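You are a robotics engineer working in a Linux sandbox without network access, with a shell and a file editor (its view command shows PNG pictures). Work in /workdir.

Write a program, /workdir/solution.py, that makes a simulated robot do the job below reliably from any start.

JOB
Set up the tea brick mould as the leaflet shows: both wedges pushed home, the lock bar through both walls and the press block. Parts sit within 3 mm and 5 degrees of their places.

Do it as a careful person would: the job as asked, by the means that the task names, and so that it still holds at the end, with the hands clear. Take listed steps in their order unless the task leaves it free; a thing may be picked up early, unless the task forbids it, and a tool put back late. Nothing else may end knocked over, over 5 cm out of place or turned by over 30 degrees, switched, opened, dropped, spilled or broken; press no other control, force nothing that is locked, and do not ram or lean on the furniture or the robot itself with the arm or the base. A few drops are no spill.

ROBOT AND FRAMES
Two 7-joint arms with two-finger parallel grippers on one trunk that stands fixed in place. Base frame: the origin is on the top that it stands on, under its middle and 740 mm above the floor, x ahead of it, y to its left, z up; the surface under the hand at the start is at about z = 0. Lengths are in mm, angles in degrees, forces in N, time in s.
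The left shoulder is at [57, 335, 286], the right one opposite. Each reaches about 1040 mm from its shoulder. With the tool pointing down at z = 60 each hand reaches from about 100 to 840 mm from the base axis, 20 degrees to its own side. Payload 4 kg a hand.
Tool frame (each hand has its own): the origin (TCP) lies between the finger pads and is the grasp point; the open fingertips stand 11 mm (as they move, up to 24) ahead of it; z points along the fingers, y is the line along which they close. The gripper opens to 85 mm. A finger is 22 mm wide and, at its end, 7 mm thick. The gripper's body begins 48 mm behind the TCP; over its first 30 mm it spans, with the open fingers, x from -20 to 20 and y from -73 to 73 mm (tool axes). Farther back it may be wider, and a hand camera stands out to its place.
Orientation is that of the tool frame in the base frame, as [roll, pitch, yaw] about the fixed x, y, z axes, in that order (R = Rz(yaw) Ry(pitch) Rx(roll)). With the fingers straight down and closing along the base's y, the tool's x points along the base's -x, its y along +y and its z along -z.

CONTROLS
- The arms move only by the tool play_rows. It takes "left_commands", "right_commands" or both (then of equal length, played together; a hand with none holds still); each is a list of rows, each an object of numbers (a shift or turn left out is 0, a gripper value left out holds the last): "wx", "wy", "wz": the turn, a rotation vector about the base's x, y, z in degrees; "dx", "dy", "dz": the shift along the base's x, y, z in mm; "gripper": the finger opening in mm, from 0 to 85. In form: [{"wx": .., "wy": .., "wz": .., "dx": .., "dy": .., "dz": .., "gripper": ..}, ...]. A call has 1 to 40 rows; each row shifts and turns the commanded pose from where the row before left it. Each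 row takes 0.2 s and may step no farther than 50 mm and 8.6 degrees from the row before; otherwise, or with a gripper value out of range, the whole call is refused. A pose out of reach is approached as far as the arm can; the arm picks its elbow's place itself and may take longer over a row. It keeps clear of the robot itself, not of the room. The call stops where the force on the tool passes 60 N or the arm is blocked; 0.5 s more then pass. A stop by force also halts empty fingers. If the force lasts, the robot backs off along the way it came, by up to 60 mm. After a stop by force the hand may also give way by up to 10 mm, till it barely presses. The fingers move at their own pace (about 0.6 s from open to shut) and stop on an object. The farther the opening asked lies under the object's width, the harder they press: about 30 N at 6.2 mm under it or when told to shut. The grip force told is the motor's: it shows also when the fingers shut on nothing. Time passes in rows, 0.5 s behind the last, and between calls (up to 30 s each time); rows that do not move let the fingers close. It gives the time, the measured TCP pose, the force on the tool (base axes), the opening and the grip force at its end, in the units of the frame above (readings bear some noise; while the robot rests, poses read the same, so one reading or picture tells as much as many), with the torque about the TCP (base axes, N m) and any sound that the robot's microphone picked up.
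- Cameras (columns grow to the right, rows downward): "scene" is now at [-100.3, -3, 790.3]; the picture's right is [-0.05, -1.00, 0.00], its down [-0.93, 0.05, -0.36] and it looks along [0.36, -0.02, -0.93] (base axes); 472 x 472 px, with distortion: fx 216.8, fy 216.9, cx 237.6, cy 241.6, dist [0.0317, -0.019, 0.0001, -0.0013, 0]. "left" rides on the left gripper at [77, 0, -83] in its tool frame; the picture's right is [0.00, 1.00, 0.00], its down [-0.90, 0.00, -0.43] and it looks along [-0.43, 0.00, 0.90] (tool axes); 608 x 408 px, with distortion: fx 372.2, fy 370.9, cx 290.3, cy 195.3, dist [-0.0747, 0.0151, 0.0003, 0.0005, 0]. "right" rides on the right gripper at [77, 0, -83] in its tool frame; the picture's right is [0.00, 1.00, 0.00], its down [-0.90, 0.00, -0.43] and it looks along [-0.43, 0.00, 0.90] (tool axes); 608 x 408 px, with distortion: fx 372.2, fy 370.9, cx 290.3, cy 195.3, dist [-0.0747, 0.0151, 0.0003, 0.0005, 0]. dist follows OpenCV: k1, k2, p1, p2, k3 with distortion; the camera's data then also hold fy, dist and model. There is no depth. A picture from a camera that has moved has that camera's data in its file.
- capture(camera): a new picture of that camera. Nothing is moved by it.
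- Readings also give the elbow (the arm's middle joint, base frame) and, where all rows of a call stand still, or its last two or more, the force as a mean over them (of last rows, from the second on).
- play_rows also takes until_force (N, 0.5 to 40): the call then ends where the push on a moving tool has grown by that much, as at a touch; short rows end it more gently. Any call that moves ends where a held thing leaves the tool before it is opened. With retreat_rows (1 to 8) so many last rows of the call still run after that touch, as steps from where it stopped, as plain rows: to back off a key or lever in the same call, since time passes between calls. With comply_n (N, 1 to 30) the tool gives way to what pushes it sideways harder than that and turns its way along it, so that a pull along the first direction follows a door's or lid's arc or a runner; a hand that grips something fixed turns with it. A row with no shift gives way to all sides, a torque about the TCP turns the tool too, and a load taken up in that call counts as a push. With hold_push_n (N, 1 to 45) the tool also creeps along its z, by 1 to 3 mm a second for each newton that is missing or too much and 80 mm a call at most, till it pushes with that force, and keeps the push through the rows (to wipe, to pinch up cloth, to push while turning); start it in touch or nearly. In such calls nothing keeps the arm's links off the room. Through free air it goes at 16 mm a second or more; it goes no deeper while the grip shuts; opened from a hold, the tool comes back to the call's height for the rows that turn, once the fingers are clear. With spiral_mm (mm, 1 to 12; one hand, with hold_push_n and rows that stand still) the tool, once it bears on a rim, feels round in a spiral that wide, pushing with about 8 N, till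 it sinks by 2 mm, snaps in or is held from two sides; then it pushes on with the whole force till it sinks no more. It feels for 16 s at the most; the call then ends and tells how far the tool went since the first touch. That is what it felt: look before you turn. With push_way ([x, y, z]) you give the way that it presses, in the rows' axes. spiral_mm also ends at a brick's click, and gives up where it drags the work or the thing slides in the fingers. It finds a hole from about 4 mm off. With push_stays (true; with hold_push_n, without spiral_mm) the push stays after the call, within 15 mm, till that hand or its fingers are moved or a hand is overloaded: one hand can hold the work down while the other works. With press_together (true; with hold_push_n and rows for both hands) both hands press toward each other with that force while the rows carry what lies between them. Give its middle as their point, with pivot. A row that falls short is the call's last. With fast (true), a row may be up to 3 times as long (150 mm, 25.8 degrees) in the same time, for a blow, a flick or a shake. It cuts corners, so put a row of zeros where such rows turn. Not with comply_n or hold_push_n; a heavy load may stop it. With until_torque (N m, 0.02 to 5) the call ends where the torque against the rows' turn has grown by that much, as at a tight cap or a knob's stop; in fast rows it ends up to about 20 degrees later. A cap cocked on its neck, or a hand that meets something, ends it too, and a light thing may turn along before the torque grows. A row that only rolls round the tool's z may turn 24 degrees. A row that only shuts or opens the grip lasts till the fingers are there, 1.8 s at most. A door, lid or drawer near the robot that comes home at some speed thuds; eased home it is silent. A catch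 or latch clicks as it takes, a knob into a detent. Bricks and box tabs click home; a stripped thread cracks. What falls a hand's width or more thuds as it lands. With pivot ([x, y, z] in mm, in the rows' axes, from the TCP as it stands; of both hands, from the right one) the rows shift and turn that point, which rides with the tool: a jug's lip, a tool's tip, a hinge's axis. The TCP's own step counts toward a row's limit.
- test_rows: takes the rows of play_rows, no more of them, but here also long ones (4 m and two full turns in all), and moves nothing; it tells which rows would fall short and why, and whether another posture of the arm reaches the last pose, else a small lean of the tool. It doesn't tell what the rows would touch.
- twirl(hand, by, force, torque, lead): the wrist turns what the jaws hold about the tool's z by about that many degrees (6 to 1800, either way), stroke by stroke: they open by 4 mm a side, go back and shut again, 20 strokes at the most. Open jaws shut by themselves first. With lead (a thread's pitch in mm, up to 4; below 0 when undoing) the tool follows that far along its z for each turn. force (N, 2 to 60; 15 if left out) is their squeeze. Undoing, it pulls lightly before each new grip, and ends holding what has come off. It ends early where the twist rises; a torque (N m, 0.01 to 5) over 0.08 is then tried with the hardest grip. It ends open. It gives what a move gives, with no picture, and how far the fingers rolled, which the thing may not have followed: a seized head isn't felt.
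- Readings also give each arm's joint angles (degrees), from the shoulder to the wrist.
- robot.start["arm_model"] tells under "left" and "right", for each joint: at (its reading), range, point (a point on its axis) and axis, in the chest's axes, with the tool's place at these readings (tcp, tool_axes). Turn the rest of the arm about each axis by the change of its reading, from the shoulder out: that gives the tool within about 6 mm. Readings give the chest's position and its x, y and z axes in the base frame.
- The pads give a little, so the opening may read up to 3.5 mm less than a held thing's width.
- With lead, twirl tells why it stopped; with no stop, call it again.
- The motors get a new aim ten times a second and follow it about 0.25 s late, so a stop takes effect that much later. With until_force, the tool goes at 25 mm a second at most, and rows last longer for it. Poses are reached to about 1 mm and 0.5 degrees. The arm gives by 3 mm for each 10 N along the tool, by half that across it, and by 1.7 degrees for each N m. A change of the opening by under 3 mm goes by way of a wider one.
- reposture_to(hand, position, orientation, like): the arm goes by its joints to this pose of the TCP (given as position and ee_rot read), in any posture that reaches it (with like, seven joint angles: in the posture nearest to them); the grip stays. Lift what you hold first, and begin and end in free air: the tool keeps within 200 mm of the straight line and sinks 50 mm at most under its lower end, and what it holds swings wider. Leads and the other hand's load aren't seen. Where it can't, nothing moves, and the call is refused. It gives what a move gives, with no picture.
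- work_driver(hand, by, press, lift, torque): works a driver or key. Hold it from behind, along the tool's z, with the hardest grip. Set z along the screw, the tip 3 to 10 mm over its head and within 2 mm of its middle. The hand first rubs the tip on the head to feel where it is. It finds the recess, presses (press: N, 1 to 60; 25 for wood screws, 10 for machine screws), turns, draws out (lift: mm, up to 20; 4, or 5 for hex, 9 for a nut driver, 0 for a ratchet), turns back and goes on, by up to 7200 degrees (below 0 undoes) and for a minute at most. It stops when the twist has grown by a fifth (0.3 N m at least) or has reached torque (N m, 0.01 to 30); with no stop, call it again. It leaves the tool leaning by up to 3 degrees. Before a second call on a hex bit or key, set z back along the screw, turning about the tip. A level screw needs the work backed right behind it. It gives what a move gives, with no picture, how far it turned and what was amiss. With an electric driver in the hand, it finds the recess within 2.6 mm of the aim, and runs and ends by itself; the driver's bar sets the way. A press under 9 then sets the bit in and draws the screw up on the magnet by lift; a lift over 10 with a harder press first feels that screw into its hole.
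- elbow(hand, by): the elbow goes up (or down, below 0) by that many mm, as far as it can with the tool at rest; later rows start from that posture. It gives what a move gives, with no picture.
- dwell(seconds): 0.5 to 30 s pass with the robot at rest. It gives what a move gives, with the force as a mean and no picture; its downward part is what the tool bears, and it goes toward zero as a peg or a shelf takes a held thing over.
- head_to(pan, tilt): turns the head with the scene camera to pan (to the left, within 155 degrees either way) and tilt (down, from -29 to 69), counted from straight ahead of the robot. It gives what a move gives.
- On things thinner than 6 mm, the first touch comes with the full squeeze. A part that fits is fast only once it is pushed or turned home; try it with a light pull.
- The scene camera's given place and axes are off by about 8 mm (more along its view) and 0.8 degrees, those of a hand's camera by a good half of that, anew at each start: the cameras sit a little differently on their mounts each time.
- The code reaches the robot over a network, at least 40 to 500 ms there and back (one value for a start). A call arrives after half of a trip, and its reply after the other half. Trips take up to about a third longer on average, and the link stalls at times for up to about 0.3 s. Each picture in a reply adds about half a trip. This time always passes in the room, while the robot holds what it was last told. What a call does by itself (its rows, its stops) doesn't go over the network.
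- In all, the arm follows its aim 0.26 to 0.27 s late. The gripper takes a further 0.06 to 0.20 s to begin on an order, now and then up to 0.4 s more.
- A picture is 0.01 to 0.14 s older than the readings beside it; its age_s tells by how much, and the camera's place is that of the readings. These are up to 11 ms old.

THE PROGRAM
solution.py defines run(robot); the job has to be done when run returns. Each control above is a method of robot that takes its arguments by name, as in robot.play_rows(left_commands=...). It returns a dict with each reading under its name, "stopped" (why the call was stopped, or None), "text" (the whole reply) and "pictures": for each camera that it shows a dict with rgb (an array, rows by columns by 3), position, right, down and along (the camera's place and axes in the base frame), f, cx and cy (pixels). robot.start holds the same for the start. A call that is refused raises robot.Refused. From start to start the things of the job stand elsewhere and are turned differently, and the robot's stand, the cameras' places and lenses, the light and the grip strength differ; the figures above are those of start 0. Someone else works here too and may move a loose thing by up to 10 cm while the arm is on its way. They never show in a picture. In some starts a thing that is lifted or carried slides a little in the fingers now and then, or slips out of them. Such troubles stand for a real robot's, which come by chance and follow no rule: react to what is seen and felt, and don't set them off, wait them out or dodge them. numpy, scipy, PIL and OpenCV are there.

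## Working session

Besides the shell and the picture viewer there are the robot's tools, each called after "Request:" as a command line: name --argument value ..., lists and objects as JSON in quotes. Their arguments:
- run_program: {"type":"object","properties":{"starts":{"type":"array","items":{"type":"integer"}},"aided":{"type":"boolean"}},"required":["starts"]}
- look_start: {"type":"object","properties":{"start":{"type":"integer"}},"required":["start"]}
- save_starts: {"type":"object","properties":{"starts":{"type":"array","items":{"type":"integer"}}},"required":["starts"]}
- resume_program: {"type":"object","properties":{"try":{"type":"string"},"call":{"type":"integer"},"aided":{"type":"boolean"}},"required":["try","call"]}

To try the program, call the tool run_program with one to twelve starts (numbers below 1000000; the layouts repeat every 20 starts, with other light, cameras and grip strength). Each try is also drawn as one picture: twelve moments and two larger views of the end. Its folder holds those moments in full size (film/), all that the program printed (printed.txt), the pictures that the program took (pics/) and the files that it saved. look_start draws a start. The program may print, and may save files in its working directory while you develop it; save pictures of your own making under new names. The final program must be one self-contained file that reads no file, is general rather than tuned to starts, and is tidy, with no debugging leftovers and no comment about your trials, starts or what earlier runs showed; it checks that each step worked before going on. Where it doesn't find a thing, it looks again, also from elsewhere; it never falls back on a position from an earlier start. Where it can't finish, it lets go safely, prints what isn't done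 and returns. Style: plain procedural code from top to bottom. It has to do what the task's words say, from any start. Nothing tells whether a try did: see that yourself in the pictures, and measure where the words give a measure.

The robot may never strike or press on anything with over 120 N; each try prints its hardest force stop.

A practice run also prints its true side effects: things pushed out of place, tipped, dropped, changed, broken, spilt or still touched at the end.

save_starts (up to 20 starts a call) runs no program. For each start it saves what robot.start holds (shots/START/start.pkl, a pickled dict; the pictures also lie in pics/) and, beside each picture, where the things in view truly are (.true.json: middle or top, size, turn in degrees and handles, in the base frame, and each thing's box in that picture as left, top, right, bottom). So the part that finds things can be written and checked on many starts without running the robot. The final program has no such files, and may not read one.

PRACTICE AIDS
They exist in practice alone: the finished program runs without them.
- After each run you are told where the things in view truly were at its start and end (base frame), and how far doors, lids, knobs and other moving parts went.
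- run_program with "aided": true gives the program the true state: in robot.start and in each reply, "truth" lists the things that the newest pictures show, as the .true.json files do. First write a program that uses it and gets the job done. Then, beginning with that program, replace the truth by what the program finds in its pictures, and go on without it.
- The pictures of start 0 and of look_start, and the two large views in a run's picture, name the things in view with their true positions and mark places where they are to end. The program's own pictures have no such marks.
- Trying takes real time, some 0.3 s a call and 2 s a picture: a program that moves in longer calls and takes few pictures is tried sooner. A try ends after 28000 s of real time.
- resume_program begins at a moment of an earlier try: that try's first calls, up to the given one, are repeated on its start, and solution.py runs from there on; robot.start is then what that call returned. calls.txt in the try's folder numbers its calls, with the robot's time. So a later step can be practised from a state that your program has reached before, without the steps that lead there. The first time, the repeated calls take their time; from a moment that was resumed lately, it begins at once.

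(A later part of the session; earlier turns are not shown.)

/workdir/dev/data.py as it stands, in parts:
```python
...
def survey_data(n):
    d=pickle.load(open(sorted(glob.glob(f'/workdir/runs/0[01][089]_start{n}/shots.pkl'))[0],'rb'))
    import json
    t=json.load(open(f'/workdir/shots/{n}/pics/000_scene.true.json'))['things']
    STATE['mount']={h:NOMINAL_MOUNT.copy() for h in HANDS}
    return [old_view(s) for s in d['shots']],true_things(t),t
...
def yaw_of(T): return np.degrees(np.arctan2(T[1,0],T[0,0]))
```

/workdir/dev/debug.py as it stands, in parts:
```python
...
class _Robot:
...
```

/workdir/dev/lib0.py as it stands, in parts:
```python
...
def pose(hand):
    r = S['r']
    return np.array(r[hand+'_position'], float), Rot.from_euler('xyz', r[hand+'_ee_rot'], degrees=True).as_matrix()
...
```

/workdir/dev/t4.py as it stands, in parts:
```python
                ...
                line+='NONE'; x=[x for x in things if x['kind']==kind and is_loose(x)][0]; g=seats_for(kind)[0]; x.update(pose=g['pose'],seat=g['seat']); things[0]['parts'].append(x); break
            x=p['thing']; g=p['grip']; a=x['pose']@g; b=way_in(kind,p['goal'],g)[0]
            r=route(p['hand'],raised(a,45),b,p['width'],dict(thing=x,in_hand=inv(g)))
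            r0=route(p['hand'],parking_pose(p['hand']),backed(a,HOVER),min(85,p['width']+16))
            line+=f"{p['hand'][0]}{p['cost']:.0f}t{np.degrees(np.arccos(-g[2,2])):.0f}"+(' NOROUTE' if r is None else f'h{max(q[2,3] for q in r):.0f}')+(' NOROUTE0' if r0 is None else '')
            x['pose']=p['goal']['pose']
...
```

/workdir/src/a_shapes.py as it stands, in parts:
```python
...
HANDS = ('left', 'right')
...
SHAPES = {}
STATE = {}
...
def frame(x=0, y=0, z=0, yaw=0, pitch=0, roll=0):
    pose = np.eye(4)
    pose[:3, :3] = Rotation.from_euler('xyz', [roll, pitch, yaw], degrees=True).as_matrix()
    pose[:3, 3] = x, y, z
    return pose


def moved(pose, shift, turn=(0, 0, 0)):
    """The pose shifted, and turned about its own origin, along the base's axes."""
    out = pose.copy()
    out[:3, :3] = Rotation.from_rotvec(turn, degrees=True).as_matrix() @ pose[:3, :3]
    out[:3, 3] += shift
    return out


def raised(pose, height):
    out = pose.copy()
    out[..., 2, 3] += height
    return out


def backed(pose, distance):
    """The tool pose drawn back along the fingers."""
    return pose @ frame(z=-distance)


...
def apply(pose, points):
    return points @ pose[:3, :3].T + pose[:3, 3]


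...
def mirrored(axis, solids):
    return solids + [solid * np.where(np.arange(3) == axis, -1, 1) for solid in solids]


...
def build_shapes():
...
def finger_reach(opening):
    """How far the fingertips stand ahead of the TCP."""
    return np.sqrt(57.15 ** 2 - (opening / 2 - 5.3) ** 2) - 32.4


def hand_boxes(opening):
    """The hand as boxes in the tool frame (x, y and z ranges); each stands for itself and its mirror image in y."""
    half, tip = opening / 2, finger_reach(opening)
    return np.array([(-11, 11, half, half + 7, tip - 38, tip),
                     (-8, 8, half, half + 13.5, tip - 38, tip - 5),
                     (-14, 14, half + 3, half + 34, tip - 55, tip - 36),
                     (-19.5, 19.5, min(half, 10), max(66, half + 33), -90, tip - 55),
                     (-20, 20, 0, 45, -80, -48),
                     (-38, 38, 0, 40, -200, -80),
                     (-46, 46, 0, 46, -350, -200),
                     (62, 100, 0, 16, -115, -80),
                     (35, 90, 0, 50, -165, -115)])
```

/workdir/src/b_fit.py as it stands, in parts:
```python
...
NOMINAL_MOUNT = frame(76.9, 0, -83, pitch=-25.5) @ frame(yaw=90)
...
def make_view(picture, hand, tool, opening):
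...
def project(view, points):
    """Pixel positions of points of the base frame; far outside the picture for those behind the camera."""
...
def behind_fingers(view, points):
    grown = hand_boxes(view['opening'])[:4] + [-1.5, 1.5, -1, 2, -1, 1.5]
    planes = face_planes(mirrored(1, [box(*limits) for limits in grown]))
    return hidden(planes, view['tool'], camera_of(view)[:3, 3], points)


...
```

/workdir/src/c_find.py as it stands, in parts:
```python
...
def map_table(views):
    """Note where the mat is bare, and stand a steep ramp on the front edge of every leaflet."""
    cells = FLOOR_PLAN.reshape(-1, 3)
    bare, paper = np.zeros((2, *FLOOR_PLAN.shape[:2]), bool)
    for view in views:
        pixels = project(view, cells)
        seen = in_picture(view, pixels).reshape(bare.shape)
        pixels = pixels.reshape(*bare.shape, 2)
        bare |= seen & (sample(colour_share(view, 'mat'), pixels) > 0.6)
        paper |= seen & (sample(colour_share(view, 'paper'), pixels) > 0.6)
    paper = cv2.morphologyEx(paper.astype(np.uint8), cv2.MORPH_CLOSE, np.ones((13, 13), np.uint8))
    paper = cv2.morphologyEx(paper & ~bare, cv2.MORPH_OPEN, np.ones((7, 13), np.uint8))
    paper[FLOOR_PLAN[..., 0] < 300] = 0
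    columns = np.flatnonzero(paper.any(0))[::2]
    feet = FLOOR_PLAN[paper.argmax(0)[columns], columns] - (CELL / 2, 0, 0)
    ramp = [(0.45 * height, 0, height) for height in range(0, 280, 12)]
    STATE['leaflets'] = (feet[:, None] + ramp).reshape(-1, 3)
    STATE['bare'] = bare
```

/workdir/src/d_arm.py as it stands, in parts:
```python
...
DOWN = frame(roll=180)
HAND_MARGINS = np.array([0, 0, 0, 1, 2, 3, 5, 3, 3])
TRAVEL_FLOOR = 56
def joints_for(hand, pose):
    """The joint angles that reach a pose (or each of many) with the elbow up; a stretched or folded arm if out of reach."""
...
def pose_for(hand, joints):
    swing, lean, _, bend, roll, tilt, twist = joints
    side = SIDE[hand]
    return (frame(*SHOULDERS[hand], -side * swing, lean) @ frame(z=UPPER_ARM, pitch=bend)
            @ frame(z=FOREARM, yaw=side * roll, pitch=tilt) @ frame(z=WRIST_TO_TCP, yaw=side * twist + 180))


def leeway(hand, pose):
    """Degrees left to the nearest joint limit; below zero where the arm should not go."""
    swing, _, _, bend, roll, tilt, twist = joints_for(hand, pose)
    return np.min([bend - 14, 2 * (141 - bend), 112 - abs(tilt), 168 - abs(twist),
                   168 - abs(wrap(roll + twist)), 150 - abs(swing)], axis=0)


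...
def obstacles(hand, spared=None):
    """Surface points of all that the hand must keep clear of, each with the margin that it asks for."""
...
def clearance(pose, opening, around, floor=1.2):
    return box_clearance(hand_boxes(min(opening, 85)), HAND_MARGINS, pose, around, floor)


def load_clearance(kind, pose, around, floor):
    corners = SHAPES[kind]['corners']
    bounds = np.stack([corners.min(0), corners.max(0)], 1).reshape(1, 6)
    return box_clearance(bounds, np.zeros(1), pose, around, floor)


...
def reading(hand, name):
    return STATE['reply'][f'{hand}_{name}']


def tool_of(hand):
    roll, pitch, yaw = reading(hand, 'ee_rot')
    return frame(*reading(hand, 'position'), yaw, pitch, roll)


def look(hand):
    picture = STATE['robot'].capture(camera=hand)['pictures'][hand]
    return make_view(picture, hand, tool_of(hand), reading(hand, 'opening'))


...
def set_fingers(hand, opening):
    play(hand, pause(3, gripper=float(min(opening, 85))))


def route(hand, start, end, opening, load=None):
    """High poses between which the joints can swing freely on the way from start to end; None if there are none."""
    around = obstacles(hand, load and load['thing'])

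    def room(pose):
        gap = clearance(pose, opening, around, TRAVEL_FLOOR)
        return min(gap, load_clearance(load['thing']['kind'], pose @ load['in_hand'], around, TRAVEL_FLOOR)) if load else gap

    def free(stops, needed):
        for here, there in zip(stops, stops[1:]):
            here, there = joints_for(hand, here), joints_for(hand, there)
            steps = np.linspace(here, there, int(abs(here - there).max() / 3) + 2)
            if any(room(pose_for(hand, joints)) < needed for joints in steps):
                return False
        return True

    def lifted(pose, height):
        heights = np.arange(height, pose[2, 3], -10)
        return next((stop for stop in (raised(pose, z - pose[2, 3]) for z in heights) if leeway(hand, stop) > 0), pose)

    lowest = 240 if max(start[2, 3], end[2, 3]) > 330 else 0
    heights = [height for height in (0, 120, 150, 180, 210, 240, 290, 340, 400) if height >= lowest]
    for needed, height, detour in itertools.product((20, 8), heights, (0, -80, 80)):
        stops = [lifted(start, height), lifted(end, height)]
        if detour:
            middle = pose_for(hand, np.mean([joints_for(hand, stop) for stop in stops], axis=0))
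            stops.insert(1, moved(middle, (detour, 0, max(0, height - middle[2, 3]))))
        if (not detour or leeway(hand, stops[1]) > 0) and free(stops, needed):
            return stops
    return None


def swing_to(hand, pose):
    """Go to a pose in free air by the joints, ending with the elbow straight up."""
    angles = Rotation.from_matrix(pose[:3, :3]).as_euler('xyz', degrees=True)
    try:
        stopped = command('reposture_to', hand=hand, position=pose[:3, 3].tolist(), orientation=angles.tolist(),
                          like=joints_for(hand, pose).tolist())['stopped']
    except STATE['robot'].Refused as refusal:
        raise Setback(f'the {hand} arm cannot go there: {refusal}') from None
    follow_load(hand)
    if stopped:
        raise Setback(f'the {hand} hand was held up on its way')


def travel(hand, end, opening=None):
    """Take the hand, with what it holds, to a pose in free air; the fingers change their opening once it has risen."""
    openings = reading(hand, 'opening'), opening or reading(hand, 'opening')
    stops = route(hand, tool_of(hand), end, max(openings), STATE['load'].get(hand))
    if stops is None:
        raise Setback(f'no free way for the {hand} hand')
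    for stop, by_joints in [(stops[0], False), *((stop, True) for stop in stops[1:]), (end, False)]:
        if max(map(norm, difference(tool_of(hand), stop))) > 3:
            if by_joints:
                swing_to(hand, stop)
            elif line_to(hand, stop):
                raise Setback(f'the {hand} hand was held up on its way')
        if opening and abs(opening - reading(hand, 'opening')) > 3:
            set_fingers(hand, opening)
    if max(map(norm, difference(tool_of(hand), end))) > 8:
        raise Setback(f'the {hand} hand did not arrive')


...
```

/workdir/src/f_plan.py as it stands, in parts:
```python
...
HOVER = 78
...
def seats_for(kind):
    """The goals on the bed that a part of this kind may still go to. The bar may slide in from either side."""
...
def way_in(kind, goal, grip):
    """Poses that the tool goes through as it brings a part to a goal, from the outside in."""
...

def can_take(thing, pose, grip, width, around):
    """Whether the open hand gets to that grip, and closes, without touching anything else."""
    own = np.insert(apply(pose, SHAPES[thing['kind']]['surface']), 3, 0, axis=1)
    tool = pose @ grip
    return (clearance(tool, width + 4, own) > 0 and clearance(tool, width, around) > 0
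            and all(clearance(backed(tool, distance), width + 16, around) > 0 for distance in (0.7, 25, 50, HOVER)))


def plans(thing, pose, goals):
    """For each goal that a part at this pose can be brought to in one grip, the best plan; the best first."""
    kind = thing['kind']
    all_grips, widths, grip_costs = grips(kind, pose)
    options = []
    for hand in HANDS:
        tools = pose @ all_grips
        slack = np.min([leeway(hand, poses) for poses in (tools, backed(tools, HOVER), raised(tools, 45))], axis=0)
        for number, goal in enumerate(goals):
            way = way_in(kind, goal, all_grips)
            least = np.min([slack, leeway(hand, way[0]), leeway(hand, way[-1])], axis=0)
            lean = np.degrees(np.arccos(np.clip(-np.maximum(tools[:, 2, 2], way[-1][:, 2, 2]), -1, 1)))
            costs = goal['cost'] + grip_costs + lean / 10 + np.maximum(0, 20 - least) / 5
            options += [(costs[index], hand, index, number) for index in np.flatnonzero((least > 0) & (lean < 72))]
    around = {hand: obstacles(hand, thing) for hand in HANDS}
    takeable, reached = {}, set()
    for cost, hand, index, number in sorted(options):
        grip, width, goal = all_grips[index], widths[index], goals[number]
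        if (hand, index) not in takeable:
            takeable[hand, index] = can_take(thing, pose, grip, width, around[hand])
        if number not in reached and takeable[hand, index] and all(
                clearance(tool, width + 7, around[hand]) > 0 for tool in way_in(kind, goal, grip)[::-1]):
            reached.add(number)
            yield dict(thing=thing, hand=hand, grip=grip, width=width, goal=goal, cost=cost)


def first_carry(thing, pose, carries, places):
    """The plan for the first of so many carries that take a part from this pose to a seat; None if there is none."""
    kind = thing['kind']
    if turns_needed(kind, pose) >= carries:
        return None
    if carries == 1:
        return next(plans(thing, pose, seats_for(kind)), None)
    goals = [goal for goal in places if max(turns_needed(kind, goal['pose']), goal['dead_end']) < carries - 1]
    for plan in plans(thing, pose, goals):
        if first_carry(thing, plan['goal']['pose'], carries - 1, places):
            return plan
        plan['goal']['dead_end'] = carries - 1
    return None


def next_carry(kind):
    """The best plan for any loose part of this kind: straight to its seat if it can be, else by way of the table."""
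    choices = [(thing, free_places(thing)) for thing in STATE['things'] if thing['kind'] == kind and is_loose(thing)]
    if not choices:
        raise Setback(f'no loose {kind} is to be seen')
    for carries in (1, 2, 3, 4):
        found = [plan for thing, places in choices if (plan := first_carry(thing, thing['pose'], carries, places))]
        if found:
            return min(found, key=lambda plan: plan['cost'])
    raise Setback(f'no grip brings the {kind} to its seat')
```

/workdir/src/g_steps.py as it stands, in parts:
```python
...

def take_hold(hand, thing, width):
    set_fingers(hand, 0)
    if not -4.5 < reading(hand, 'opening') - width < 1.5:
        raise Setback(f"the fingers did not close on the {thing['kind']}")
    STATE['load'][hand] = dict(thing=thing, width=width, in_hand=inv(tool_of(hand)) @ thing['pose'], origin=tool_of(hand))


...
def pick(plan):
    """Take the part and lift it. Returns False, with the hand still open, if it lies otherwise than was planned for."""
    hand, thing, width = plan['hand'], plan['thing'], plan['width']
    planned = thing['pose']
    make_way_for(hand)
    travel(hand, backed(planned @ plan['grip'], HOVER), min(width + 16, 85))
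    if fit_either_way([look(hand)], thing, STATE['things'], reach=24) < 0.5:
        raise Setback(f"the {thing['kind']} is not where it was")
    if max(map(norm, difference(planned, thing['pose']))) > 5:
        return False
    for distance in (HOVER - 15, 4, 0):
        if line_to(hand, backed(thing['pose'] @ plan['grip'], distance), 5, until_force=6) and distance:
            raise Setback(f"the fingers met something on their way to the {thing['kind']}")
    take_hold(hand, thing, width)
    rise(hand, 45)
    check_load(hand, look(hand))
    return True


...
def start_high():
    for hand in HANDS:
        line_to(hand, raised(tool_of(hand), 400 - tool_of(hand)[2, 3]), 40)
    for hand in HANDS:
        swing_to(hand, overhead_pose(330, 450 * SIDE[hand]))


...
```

View /tmp/a.png

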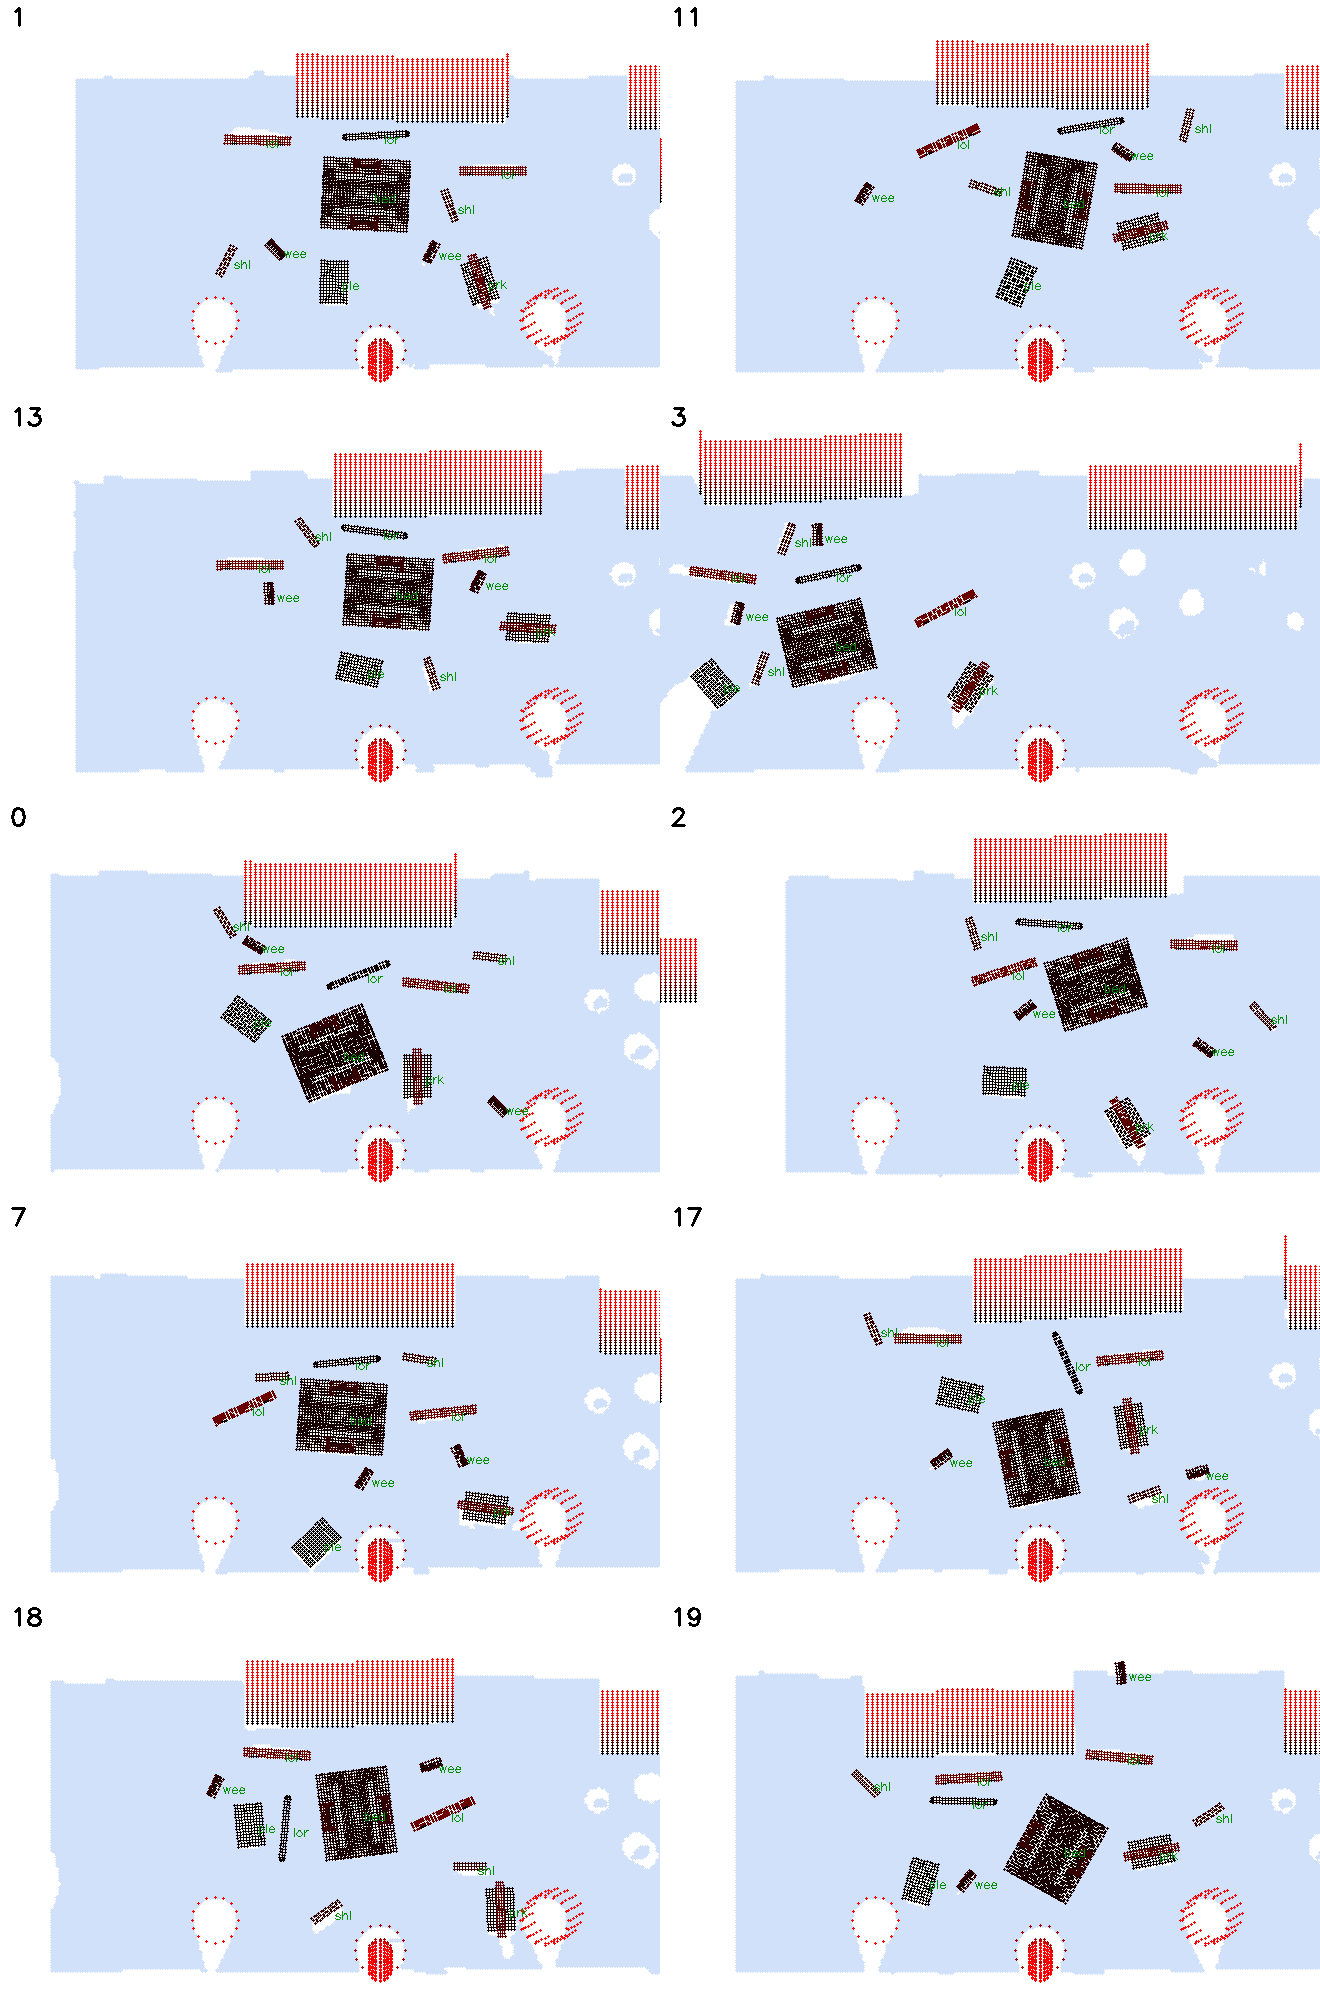

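```bash
cd /workdir && export OMP_NUM_THREADS=1 OPENBLAS_NUM_THREADS=1 && cat > /tmp/t.py <<'EOF'
exec(open('/workdir/dev/data.py').read())
s=pickle.load(open('shots/3/start.pkl','rb'))
for j in s['arm_model']['left']['joints'] if 'joints' in s['arm_model']['left'] else [s['arm_model']['left']]: print(j)
F=pickle.load(open('dev/survey_fit.pkl','rb'))
for n in range(20):
    views,_,t=survey_data(n); STATE['mount'],things=F[n]
    map_table(views)
    L=[x for x in t if 'leaflet' in x['name']][0]
    feet=STATE['leaflets'][STATE['leaflets'][:,2]<1]
    m=abs(feet[:,1]-L['centre'][1])<20
    print(n,L['centre'],L['size'],L['yaw'],feet[m,0].mean(), round(L['centre'][0]-feet[m,0].mean(),1), things[0]['pose'][:2,3], round(yaw_of(things[0]['pose'])))
EOF
python /tmp/t.py
```

```text
{'at': [-52.45, 5.45, 22.14, 96.71, -2.09, 78.26, -105.08], 'range': [[-175.0, 175.0], [-126.0, 126.0], [-175.0, 175.0], [2.0, 145.0], [-175.0, 175.0], [-117.0, 117.0], [-175.0, 175.0]], 'point': [[60.0, 330.0, -128.3], [55.7, 333.3, 0.0], [62.9, 353.0, 209.5], [81.2, 367.2, 418.7], [140.4, 562.5, 376.0], [167.6, 662.6, 354.4], [167.7, 662.5, 186.9]], 'axis': [[0.0, 0.0, -1.0], [-0.7928, 0.6094, 0.0], [0.0579, 0.0754, 0.9955], [-0.963, 0.2671, 0.0358], [0.2546, 0.9453, -0.2037], [-0.9656, 0.2601, 0.0], [-0.0001, -0.0001, -1.0]], 'slides': [False, False, False, False, False, False, False], 'tcp': [167.7, 662.5, 44.9], 'tool_axes': [[-1.0, 0.0, 0.0001], [0.0, 1.0, -0.0001], [-0.0001, -0.0001, -1.0]]}
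0 [544.0, 60.0, 133.0] [420.0, 193.0, 265.0] -90.0 447.5 96.5 [194.23  89.83] 112
1 [555.0, -46.0, 133.0] [420.0, 193.0, 265.0] -92.0 457.5 97.5 [310.95  28.71] -93
2 [598.0, -72.0, 133.0] [420.0, 193.0, 265.0] -88.0 502.5 95.5 [ 330.19 -111.78] 107
3 [539.0, -300.0, 133.0] [420.0, 193.0, 265.0] -90.0 442.5 96.5 [214.21 426.72] -77
4 [580.0, 55.0, 133.0] [420.0, 193.0, 265.0] -83.0 482.5 97.5 [270.76  19.64] 179
5 [598.0, -107.0, 133.0] [420.0, 193.0, 265.0] -90.0 502.5 95.5 [ 314.03 -122.04] -89
6 [595.0, 45.0, 133.0] [420.0, 193.0, 265.0] -91.0 497.5 97.5 [253.07 -96.92] 9
7 [544.0, 60.0, 133.0] [420.0, 193.0, 265.0] -90.0 447.5 96.5 [265.93  76.46] -94
8 [568.0, -145.0, 133.0] [420.0, 193.0, 265.0] -97.0 472.5 95.5 [198.78 -41.73] -19
9 [575.0, 37.0, 133.0] [420.0, 193.0, 265.0] -85.0 480.0 95.0 [330.31   9.43] -174
10 [592.0, 165.0, 133.0] [420.0, 193.0, 265.0] -89.0 497.5 94.5 [219.19 123.16] 85
11 [581.0, -6.0, 133.0] [420.0, 193.0, 265.0] -91.0 487.5 93.5 [299.57 -29.7 ] -10
12 [594.0, 10.0, 133.0] [420.0, 193.0, 265.0] -90.0 497.5 96.5 [272.79  11.17] -89
13 [565.0, -113.0, 133.0] [420.0, 193.0, 265.0] -89.0 472.5 92.5 [316.03 -16.58] -94
14 [600.0, -119.0, 133.0] [420.0, 193.0, 265.0] -90.0 502.5 97.5 [ 298.34 -103.89] -82
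15 [538.0, -47.0, 133.0] [420.0, 193.0, 265.0] -92.0 442.5 95.5 [277.97 -21.87] -96
16 [600.0, -53.0, 133.0] [420.0, 193.0, 265.0] -92.0 506.25 93.8 [301.41 -14.26] -92
17 [561.0, -72.0, 133.0] [420.0, 193.0, 265.0] -87.0 467.5 93.5 [183.96   7.49] -168
18 [544.0, 65.0, 133.0] [420.0, 193.0, 265.0] -88.0 447.5 96.5 [273.06  47.22] -173
19 [487.0, 142.0, 133.0] [420.0, 193.0, 265.0] -89.0 397.5 89.5 [202.22 -32.02] 151
```

```bash
cd /workdir && python - <<'EOF'
def sub(f,a,b):
    s=open(f).read(); assert a in s,(f,a); open(f,'w').write(s.replace(a,b,1))
def cut(f,a,b,new):
    s=open(f).read(); i=s.index(a); j=s.index(b,i) if b else len(s); open(f,'w').write(s[:i]+new+s[j:])
cut('src/a_shapes.py','    half, tip = opening / 2','\n\n\n','''    half, tip = opening / 2, finger_reach(opening)
    knuckle = np.interp(opening, (0, 42, 85), (55, 61, 62)), np.interp(opening, (0, 85), (-52, -76))
    link = np.linspace((half + 26, tip - 39), knuckle, 4)
    return np.array([(-11, 11, half, half + 7, tip - 38, tip),
                     (-8, 8, half, half + 13.5, tip - 38, tip - 5),
                     (-14, 14, half + 3, half + 34, tip - 55, tip - 36),
                     (-19.5, 19.5, min(half, 10), max(40, half + 20), -90, tip - 55),
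                     *[(-14, 14, 30, y + 8, -90, z + 8) for y, z in link[1:]],
                     (-20, 20, 0, 45, -80, -48),
                     (-38, 38, 0, 40, -200, -80),
                     (-46, 46, 0, 46, -350, -200),
                     (62, 100, 0, 16, -115, -80),
                     (35, 90, 0, 50, -165, -115)])''')
sub('src/b_fit.py',"hand_boxes(view['opening'])[:4]","hand_boxes(view['opening'])[:7]")
sub('src/d_arm.py',"np.array([0, 0, 0, 1, 2, 3, 5, 3, 3])","np.array([0, 0, 0, 1, 1, 1, 1, 2, 3, 5, 3, 3])")
sub('src/c_find.py',"0.45 * height","0.5 * height")
EOF
cat > dev/handlook.py <<'EOF'
def run(robot):
    build_shapes()
    STATE.update(robot=_Robot(robot), reply=robot.start, things=[], load={}, leaflets=np.zeros((0, 3)), aim={hand: np.eye(4) for hand in HANDS}, mount={hand: NOMINAL_MOUNT for hand in HANDS})
    start_high()
    swing_to('left', frame(330, 120, 330, 90) @ DOWN)
    cam = frame(330, -170, 390) ; cam[:3, :3] = np.transpose([(-1, 0, 0), (0, 0, 1), (0, 1, 0)])
    p = cam @ inv(NOMINAL_MOUNT); log(leeway('right', p), joints_for('right', p))
    swing_to('right', p)
    out = []
    for yaw in (90, 0):
        swing_to('left', frame(330, 120, 330, yaw) @ DOWN)
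        for o in (0, 26, 56, 85):
            set_fingers('left', o); set_fingers('left', o)
            look('right'); out.append((_VIEWS[-1], tool_of('left'), reading('left', 'opening')))
    pickle.dump(out, open('hand.pkl', 'wb'))
EOF
python build.py debug handlook
```

```text
1325 lines
```

Request:
run_program --starts '[9]' --aided true

```text
start 9: the program ran to its end; ended at 66 s after 32 calls; force stops 0; side effects: none; picture: runs/015_start9/film.png
truly, at the start (base frame, mm): iron mould bed middle [330.0, 9.0, 19.0], turned -174.0 degrees; brass pattern plate middle [295.0, 237.0, 6.0], turned 56.0 degrees; long mould wall middle [412.0, 198.0, 36.0], turned -80.0 degrees; short mould wall middle [187.0, 159.0, 18.0], turned -155.0 degrees; dark wedge middle [356.0, 333.0, 19.0], turned 62.0 degrees; long mould wall middle [394.0, -160.0, 36.0], turned -76.0 degrees; short mould wall middle [414.0, -295.0, 18.0], turned 119.0 degrees; dark wedge middle [233.0, -260.0, 19.0], turned 19.0 degrees; press block middle [153.0, 30.0, 31.0], turned 56.0 degrees; steel lock bar middle [293.0, -162.0, 5.0], turned -71.0 degrees; brick mould leaflet middle [575.0, 37.0, 133.0], turned -85.0 degrees
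truly, at the end (base frame, mm): iron mould bed middle [330.0, 9.0, 19.0], turned -174.0 degrees; brass pattern plate middle [295.0, 237.0, 6.0], turned 56.0 degrees; long mould wall middle [412.0, 198.0, 36.0], turned -80.0 degrees; short mould wall middle [187.0, 159.0, 18.0], turned -155.0 degrees; dark wedge middle [356.0, 333.0, 19.0], turned 62.0 degrees; long mould wall middle [394.0, -160.0, 36.0], turned -76.0 degrees; short mould wall middle [414.0, -295.0, 18.0], turned 119.0 degrees; dark wedge middle [233.0, -260.0, 19.0], turned 19.0 degrees; press block middle [153.0, 30.0, 31.0], turned 56.0 degrees; steel lock bar middle [293.0, -162.0, 5.0], turned -71.0 degrees; brick mould leaflet middle [575.0, 37.0, 133.0], turned -85.0 degrees
```

```bash
cd /workdir && export OMP_NUM_THREADS=1 && cat > /tmp/t.py <<'EOF'
exec(open('/workdir/dev/data.py').read())
STATE['mount']=pickle.load(open('runs/012_start9/views.pkl','rb'))['state']['mount']
H=pickle.load(open(sorted(glob.glob('runs/*/hand.pkl'))[-1],'rb'))
ims=[]
for v,T,o in [H[i] for i in (0,1,2,3,5,7)]:
    view=make_view(v['pic'],'right',v['tool'],85)
    im=np.ascontiguousarray(v['pic']['rgb'][:,:,::-1]); im=(255*(im/255.)**0.6).astype(np.uint8)
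    im=cv2.resize(im,None,fx=2,fy=2,interpolation=cv2.INTER_CUBIC)
    for s in mirrored(1,[box(*b) for b in hand_boxes(o)]):
        px=project(view,apply(T,s))*2+.5
        cv2.polylines(im,[cv2.convexHull(px.astype(np.int32))],True,(0,0,255),1)
    ims.append(im[::-1,::-1][0:640,330:930])
cv2.imwrite('/tmp/a.png',np.vstack([np.hstack(ims[:3]),np.hstack(ims[3:])]))
EOF
python /tmp/t.py
```

```text
(no output)
```

View /tmp/a.png

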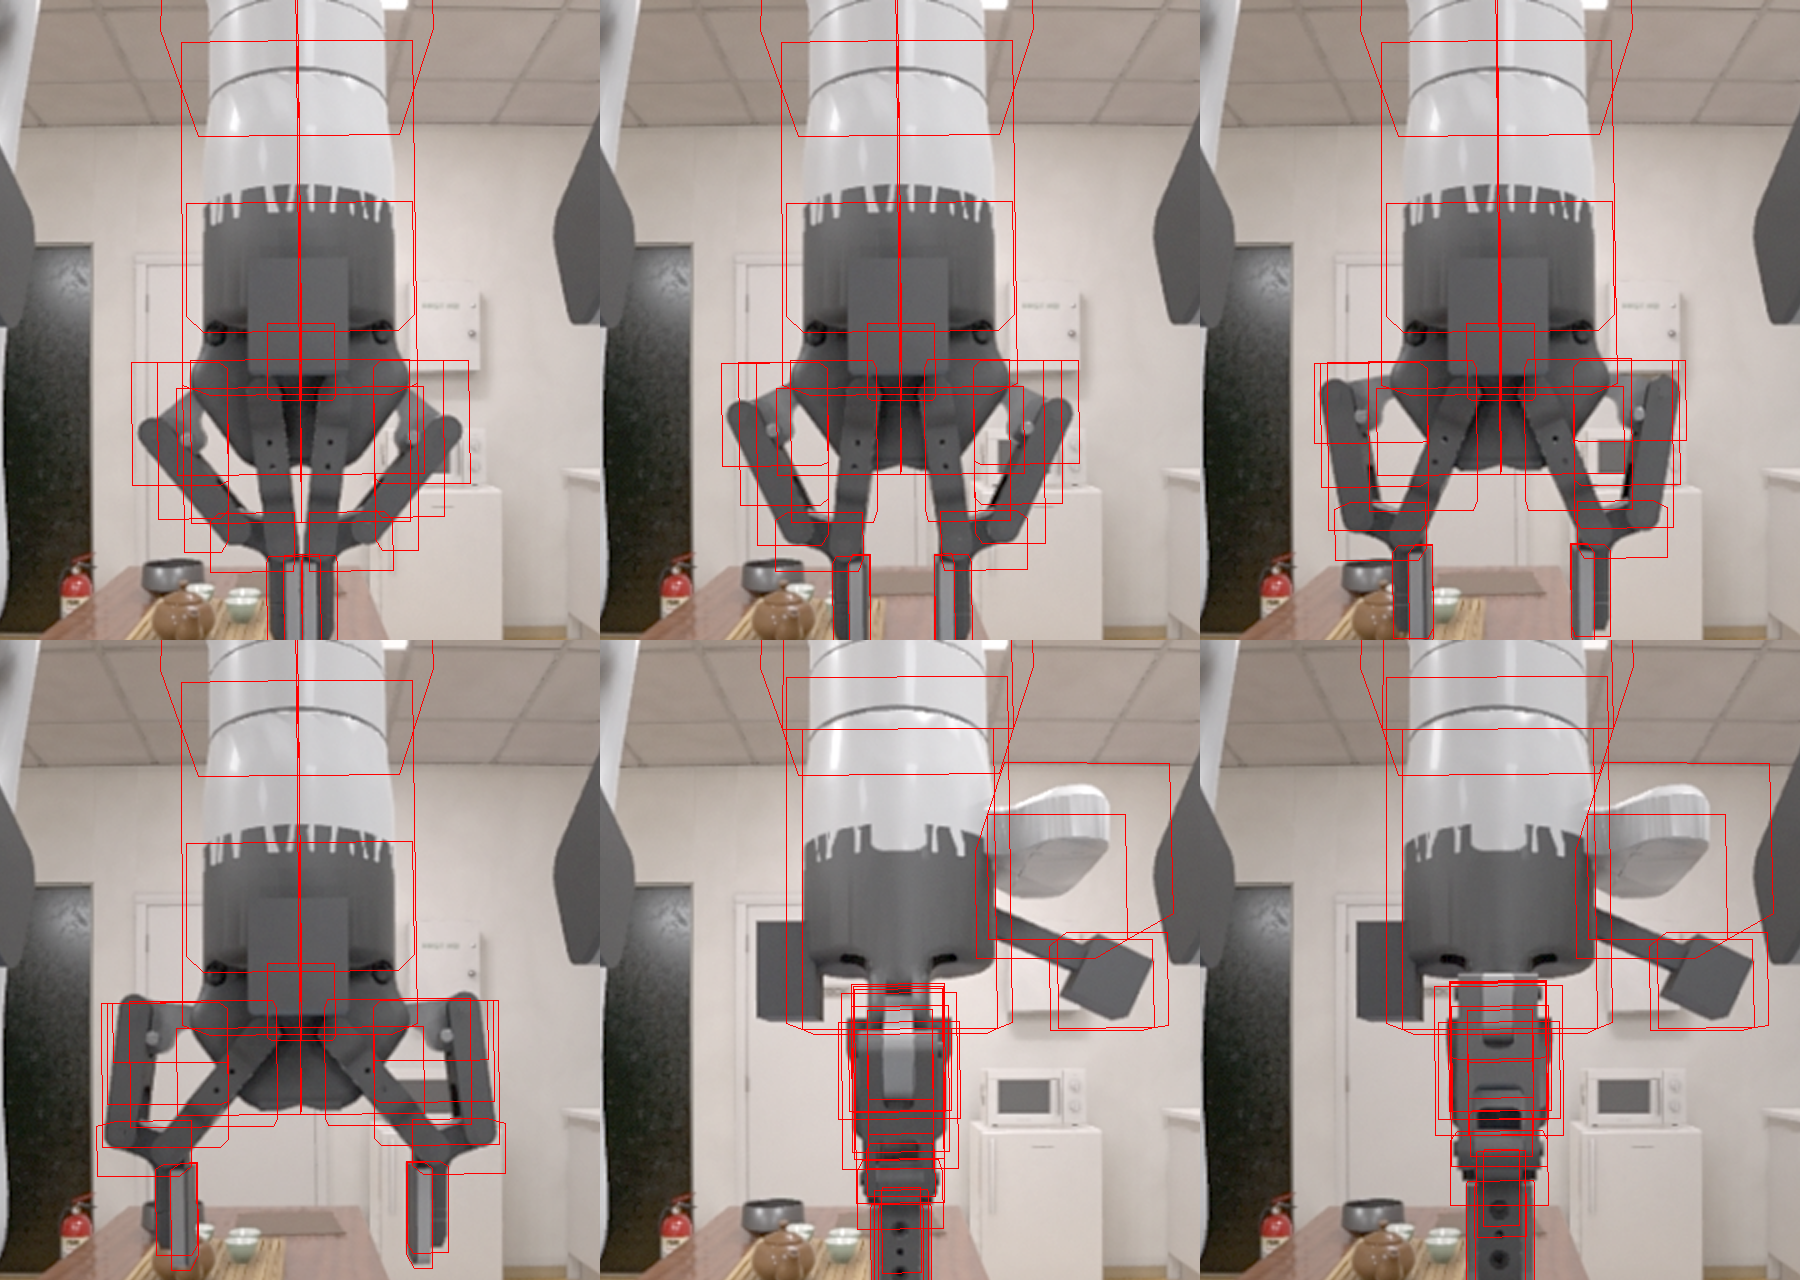

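```bash
cd /workdir && python - <<'EOF'
def sub(f,a,b):
    s=open(f).read(); assert a in s,(f,a); open(f,'w').write(s.replace(a,b,1))
def cut(f,a,b,new):
    s=open(f).read(); i=s.index(a); j=s.index(b,i) if b else len(s); open(f,'w').write(s[:i]+new+s[j:])
cut('src/a_shapes.py','    knuckle = ','                     (-46','''    knuckle = np.interp(opening, (0, 26, 85), (57, 61.5, 64.5)), np.interp(opening, (0, 85), (-62, -85))
    link = np.linspace((half + 26, tip - 49), knuckle, 4)
    return np.array([(-11, 11, half, half + 7, tip - 38, tip),
                     (-8, 8, half, half + 13.5, tip - 38, tip - 5),
                     (-14, 14, half, half + 32.5, tip - 57, tip - 38),
                     (-19.5, 19.5, min(half, 10), half + 14, -90, tip - 55),
                     *[(-14, 14, 30, y + 6.5, -95, z + 7) for y, z in link[1:]],
                     (-20, 20, 0, 42, -95, -48),
                     (-38, 38, 0, 40, -200, -93),
''')
f='src/d_arm.py'
cut(f,'def route','def swing_to','''def route(hand, start, end, opening, load=None):
    """A free way from start to end: straight moves out, swings by the joints, straight moves in. None if there is none.

    It is a list of poses, each with whether the joints swing to it.
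    """
    around = obstacles(hand, load and load['thing'])

    def room(pose, floor):
        gap = clearance(pose, opening, around, floor)
        return min(gap, load_clearance(load['thing']['kind'], pose @ load['in_hand'], around, floor)) if load else gap

    def can_slide(here, there):
        """Never closer to anything than at the outset, or than the margins allow."""
        shift, least = there[:3, 3] - here[:3, 3], min(0, room(here, -50)) - 1
        steps = np.linspace(0, shift, int(norm(shift) / 25) + 2)
        return leeway(hand, there) > -2 and all(room(moved(here, step), -50) > least for step in steps)

    def can_swing(here, there, needed):
        here, there = joints_for(hand, here), joints_for(hand, there)
        steps = np.linspace(here, there, int(abs(here - there).max() / 3) + 2)
        return all(room(pose_for(hand, joints), TRAVEL_FLOOR) >= needed for joints in steps)

    def exits(pose, height):
        """Straight ways from a pose to about that height, where there is room to swing."""
        top = next((raised(pose, rise) for rise in np.arange(height - pose[2, 3], 0, -10)
                    if leeway(hand, raised(pose, rise)) > 0), pose)
        ways = [[pose, top]]
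        for shift in ((90, 0, 0), (70, -70 * np.sign(pose[1, 3]), 0), (-70, 0, 0), (150, 0, 0)):
            ways += [[pose, top, moved(top, shift)], [pose, moved(pose, shift), moved(top, shift)]][:1 + (pose[2, 3] > 110)]
        return [way for way in ways if room(way[-1], TRAVEL_FLOOR) >= 8 and all(map(can_slide, way, way[1:]))]

    lowest = 240 if max(start[2, 3], end[2, 3]) > 330 else 0
    heights = [height for height in (0, 120, 150, 180, 210, 240, 290, 340, 400) if height >= lowest]
    options = []
    for height in heights:
        for out, back in itertools.product(exits(start, height), exits(end, height)):
            middle = pose_for(hand, (joints_for(hand, out[-1]) + joints_for(hand, back[-1])) / 2)
            detours = [[]] + [[moved(middle, (shift, 0, max(0, height - middle[2, 3])))] for shift in (-80, 80)]
            options += [(max(height, 100) + 25 * len(out + back + detour) - 3 * needed, needed, out, detour, back)
                        for detour, needed in itertools.product(detours, (20, 8))]
        for _, needed, out, detour, back in sorted(options, key=lambda option: option[0]):
            swings = [out[-1], *detour, back[-1]]
            if all(leeway(hand, pose) > 0 for pose in detour) and all(map(can_swing, swings, swings[1:], [needed] * 2)):
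                return [(pose, False) for pose in out[1:]] + [(pose, True) for pose in swings[1:]] + [
                    (pose, False) for pose in back[-2::-1]]
        options = []
    return None


''')
sub(f,"for stop, by_joints in [(stops[0], False), *((stop, True) for stop in stops[1:]), (end, False)]:","for stop, by_joints in stops:")
sub(f,"2 * (141 - bend)","2 * (142.5 - bend)")
f='src/f_plan.py'
cut(f,'def can_take','def plans','''def taking_pose(pose, plan):
    """Where the tool takes the part: at the grip, but rolled about the fingertips if there is little room."""
    reach = finger_reach(plan['width'])
    return pose @ plan['grip'] @ frame(z=reach, roll=plan['roll']) @ frame(z=-reach)


def can_take(thing, pose, plan, around):
    """Whether the open hand gets to that grip, and closes, without touching anything else."""
    own = np.insert(apply(pose, SHAPES[thing['kind']]['surface']), 3, 0, axis=1)
    tool, width = taking_pose(pose, plan), plan['width']
    return (clearance(tool, width, around) > 0 and clearance(pose @ plan['grip'], width + 4, own) > 0
            and all(clearance(backed(tool, distance), width + 16, around) > 0 for distance in (0.7, 25, 50, HOVER))
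            and clearance(raised(tool, 45), width, around) > 0 and leeway(plan['hand'], tool) > 0)


''')
sub(f,"def plans(thing, pose, goals):","def plans(thing, pose, goals, rolls):")
cut(f,"    takeable, reached","def first_carry","""    takes, reached = {}, set()
    for cost, hand, index, number in sorted(options):
        if (hand, index) not in takes:
            tries = [dict(thing=thing, hand=hand, grip=all_grips[index], width=widths[index], roll=roll) for roll in rolls]
            takes[hand, index] = next((plan for plan in tries if can_take(thing, pose, plan, around[hand])), None)
        plan, goal = takes[hand, index], goals[number]
        if plan and number not in reached and all(
                clearance(tool, plan['width'] + 7, around[hand]) > 0 for tool in way_in(kind, goal, plan['grip'])[::-1]):
            reached.add(number)
            yield dict(plan, goal=goal, cost=cost)


""")
sub(f,"def first_carry(thing, pose, carries, places):","def first_carry(thing, pose, carries, places, rolls=(0,)):")
sub(f,"plans(thing, pose, seats_for(kind))","plans(thing, pose, seats_for(kind), rolls)")
sub(f,"plans(thing, pose, goals):\n        if first","plans(thing, pose, goals, rolls):\n        if first")
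sub(f,"""    for carries in (1, 2, 3, 4):
        found = [plan for thing, places in choices if (plan := first_carry(thing, thing['pose'], carries, places))]
""","""    for carries, rolls in itertools.product((1, 2, 3, 4), ((0,), (5, -5, 10, -10))):
        found = [plan for thing, places in choices if (plan := first_carry(thing, thing['pose'], carries, places, rolls))]
""")
f='src/g_steps.py'
sub(f,"backed(planned @ plan['grip'], HOVER)","backed(taking_pose(planned, plan), HOVER)")
sub(f,"backed(thing['pose'] @ plan['grip'], distance)","backed(taking_pose(thing['pose'], plan), distance)")
sub(f,"""    take_hold(hand, thing, width)
    rise""","""    take_hold(hand, thing, width)
    STATE['load'][hand]['in_hand'] = inv(plan['grip'])
    rise""")
sub('dev/t4.py',"a=x['pose']@g","a=taking_pose(x['pose'],p)")
sub('dev/t4.py',"f'h{max(q[2,3] for q in r):.0f}'","f'h{max(q[0][2,3] for q in r):.0f}/{len(r)}'+(f\"R{p['roll']}\" if p['roll'] else '')")
EOF
export OMP_NUM_THREADS=1 OPENBLAS_NUM_THREADS=1
(timeout 550 python dev/t4.py 0 1 2 4 5 6 7 8 9 > /tmp/o1 2>&1 &  timeout 550 python dev/t4.py 10 11 12 13 14 15 16 17 18 19 > /tmp/o2 2>&1; wait); cat /tmp/o1 /tmp/o2
```

```text
0 47  pl:r-0t0h120/3 lo:r-2t0h159/3 lo:r-2t0h159/3 sh:l-2t0h136/4 sh:r1t10h139/3R-5 NOROUTE0 we:r-1t0h139/4 we:l-0t10h122/5>r-1t0h139/4 pr:l-1t0h158/3 lo:r1t0h134/3
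1 11  pl:r-0t0h120/3 lo:l-2t0h159/3 lo:l-2t0h159/3 sh:l-2t0h136/5 sh:r-1t0h136/5 we:l-1t0h139/4 we:r-1t0h139/4 pr:l-2t0h158/3 lo:l1t0h134/4
2 13  pl:r-0t0h120/3 lo:r-2t0h159/3 lo:l-2t0h159/3 sh:l-2t0h136/4 sh:r3t10h139/3 we:l-1t0h139/5 we:l-1t0h139/4R-5 pr:l-2t0h158/4 lo:l1t0h134/3
4 22  pl:r-0t0h120/3 lo:l-2t0h159/3 lo:l-2t0h159/4 sh:r-2t0h136/4 sh:l-0t10h120/3>l-2t0h136/4 we:l-1t0h139/4 we:l-1t0h139/4 pr:l-2t0h158/3 lo:r1t0h134/5
5 11  pl:r-0t0h120/3 lo:r-2t0h159/3 lo:l-2t0h159/5 sh:l-2t0h136/4 sh:l-2t0h136/4 we:l-1t0h139/4 we:l-1t0h139/4 pr:r0t10h158/4 lo:l1t0h134/3
6 20  pl:r-0t0h120/3 lo:l-2t0h159/3 lo:l-2t0h159/4 sh:r-2t0h136/4 sh:r-0t10h136/3 we:r-1t0h139/4 we:l3t30h124/5>l-1t0h139/4 pr:l-2t0h158/3 lo:l1t0h134/4
7 15  pl:r-0t0h120/4 lo:l-2t0h159/3 lo:r-2t0h159/3 sh:l-2t0h136/4 sh:r-2t0h136/4 we:l-1t0h139/4 we:r-1t0h139/4 pr:r3t30h156/5 lo:r1t0h150/3
8 17  pl:r-0t0h120/3 lo:l-2t0h159/3 lo:l-2t0h159/4 sh:l-2t0h136/4 sh:r-2t0h136/4 we:l-1t0h139/4 we:l-0t10h122/3>l-1t0h139/4 pr:l-2t0h158/4 lo:l1t0h134/3
9 13  pl:r-0t0h120/3 lo:l-2t0h159/3 lo:l-2t0h159/4 sh:r-2t0h136/4 sh:r-2t0h136/4 we:l-1t0h139/3 we:l0t0h139/3 pr:l-2t0h158/4 lo:l1t0h135/6
10 10  pl:r-0t0h120/4 lo:r-2t0h159/3 lo:l0t10h159/4 sh:r-2t0h136/4 sh:l2t10h139/4 we:l-1t0h139/4 we:r-1t0h139/3 pr:l-1t10h158/3 lo:l1t0h134/4
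11 10  pl:r-0t0h120/3 lo:l-2t0h159/3 lo:l-2t0h159/3 sh:l-2t0h136/4 sh:r-2t0h136/5 we:l-1t0h139/4 we:l1t10h143/3 pr:l-2t0h158/3 lo:l1t0h134/4
12 11  pl:r-0t0h120/3 lo:l-2t0h159/3 lo:l-2t0h159/3 sh:r-2t0h136/4 sh:r1t10h136/4 we:l-1t0h139/4 we:l-1t0h139/3 pr:l-2t0h158/4 lo:l1t0h134/3
13 13  pl:r-0t0h120/3 lo:l-2t0h159/3 lo:l-2t0h159/5 sh:l-2t0h136/4 sh:l-2t0h136/4 we:l-1t0h139/4 we:r-1t0h139/4 pr:l-2t0h158/3 lo:l1t0h134/4
14 8  pl:l-0t0h120/3 lo:r-2t0h159/3 lo:l-2t0h159/4 sh:l-2t0h136/4 sh:l-2t0h136/5 we:r-1t0h139/4 we:r0t0h139/4 pr:l-1t10h158/5 lo:r1t0h134/3
15 12  pl:r-0t0h120/3 lo:l-2t0h159/3 lo:l-2t0h159/3 sh:r-2t0h136/4 sh:r-2t0h136/3 we:r-1t0h139/4 we:r1t20h142/4 pr:l-2t0h158/3 lo:l1t0h137/3R-10
16 8  pl:r-0t0h120/3 lo:r-2t0h159/3 lo:l-2t0h159/4 sh:l-2t0h136/4 sh:l-2t0h136/4 we:l-1t0h139/4 we:r0t10h143/3 pr:l-1t10h158/5 lo:l1t0h134/3
17 24  pl:r-0t0h120/3 lo:l-2t0h159/3 lo:l-2t0h159/4 sh:l-2t0h136/4 sh:l4t10h136/4 we:r-1t0h139/4 we:l-0t10h120/4>l-1t0h139/4 pr:l-2t0h158/3 lo:l1t0h134/3
18 10  pl:r-0t0h120/3 lo:l-2t0h159/3 lo:l-2t0h159/3 sh:l-2t0h136/3 sh:r0t10h139/4 we:l-1t0h139/4 we:l1t10h143/4 pr:l4t40h155/4 lo:r1t0h134/3
19 28  pl:r1t10h120/4 lo:l-2t0h159/3 lo:l-2t0h159/3 sh:l-1t0h136/4 sh:l-0t10h136/4 we:r-1t0h139/6 we:r1t0h139/3 pr:l-2t0h158/3 lo:l1t0h134/3
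```

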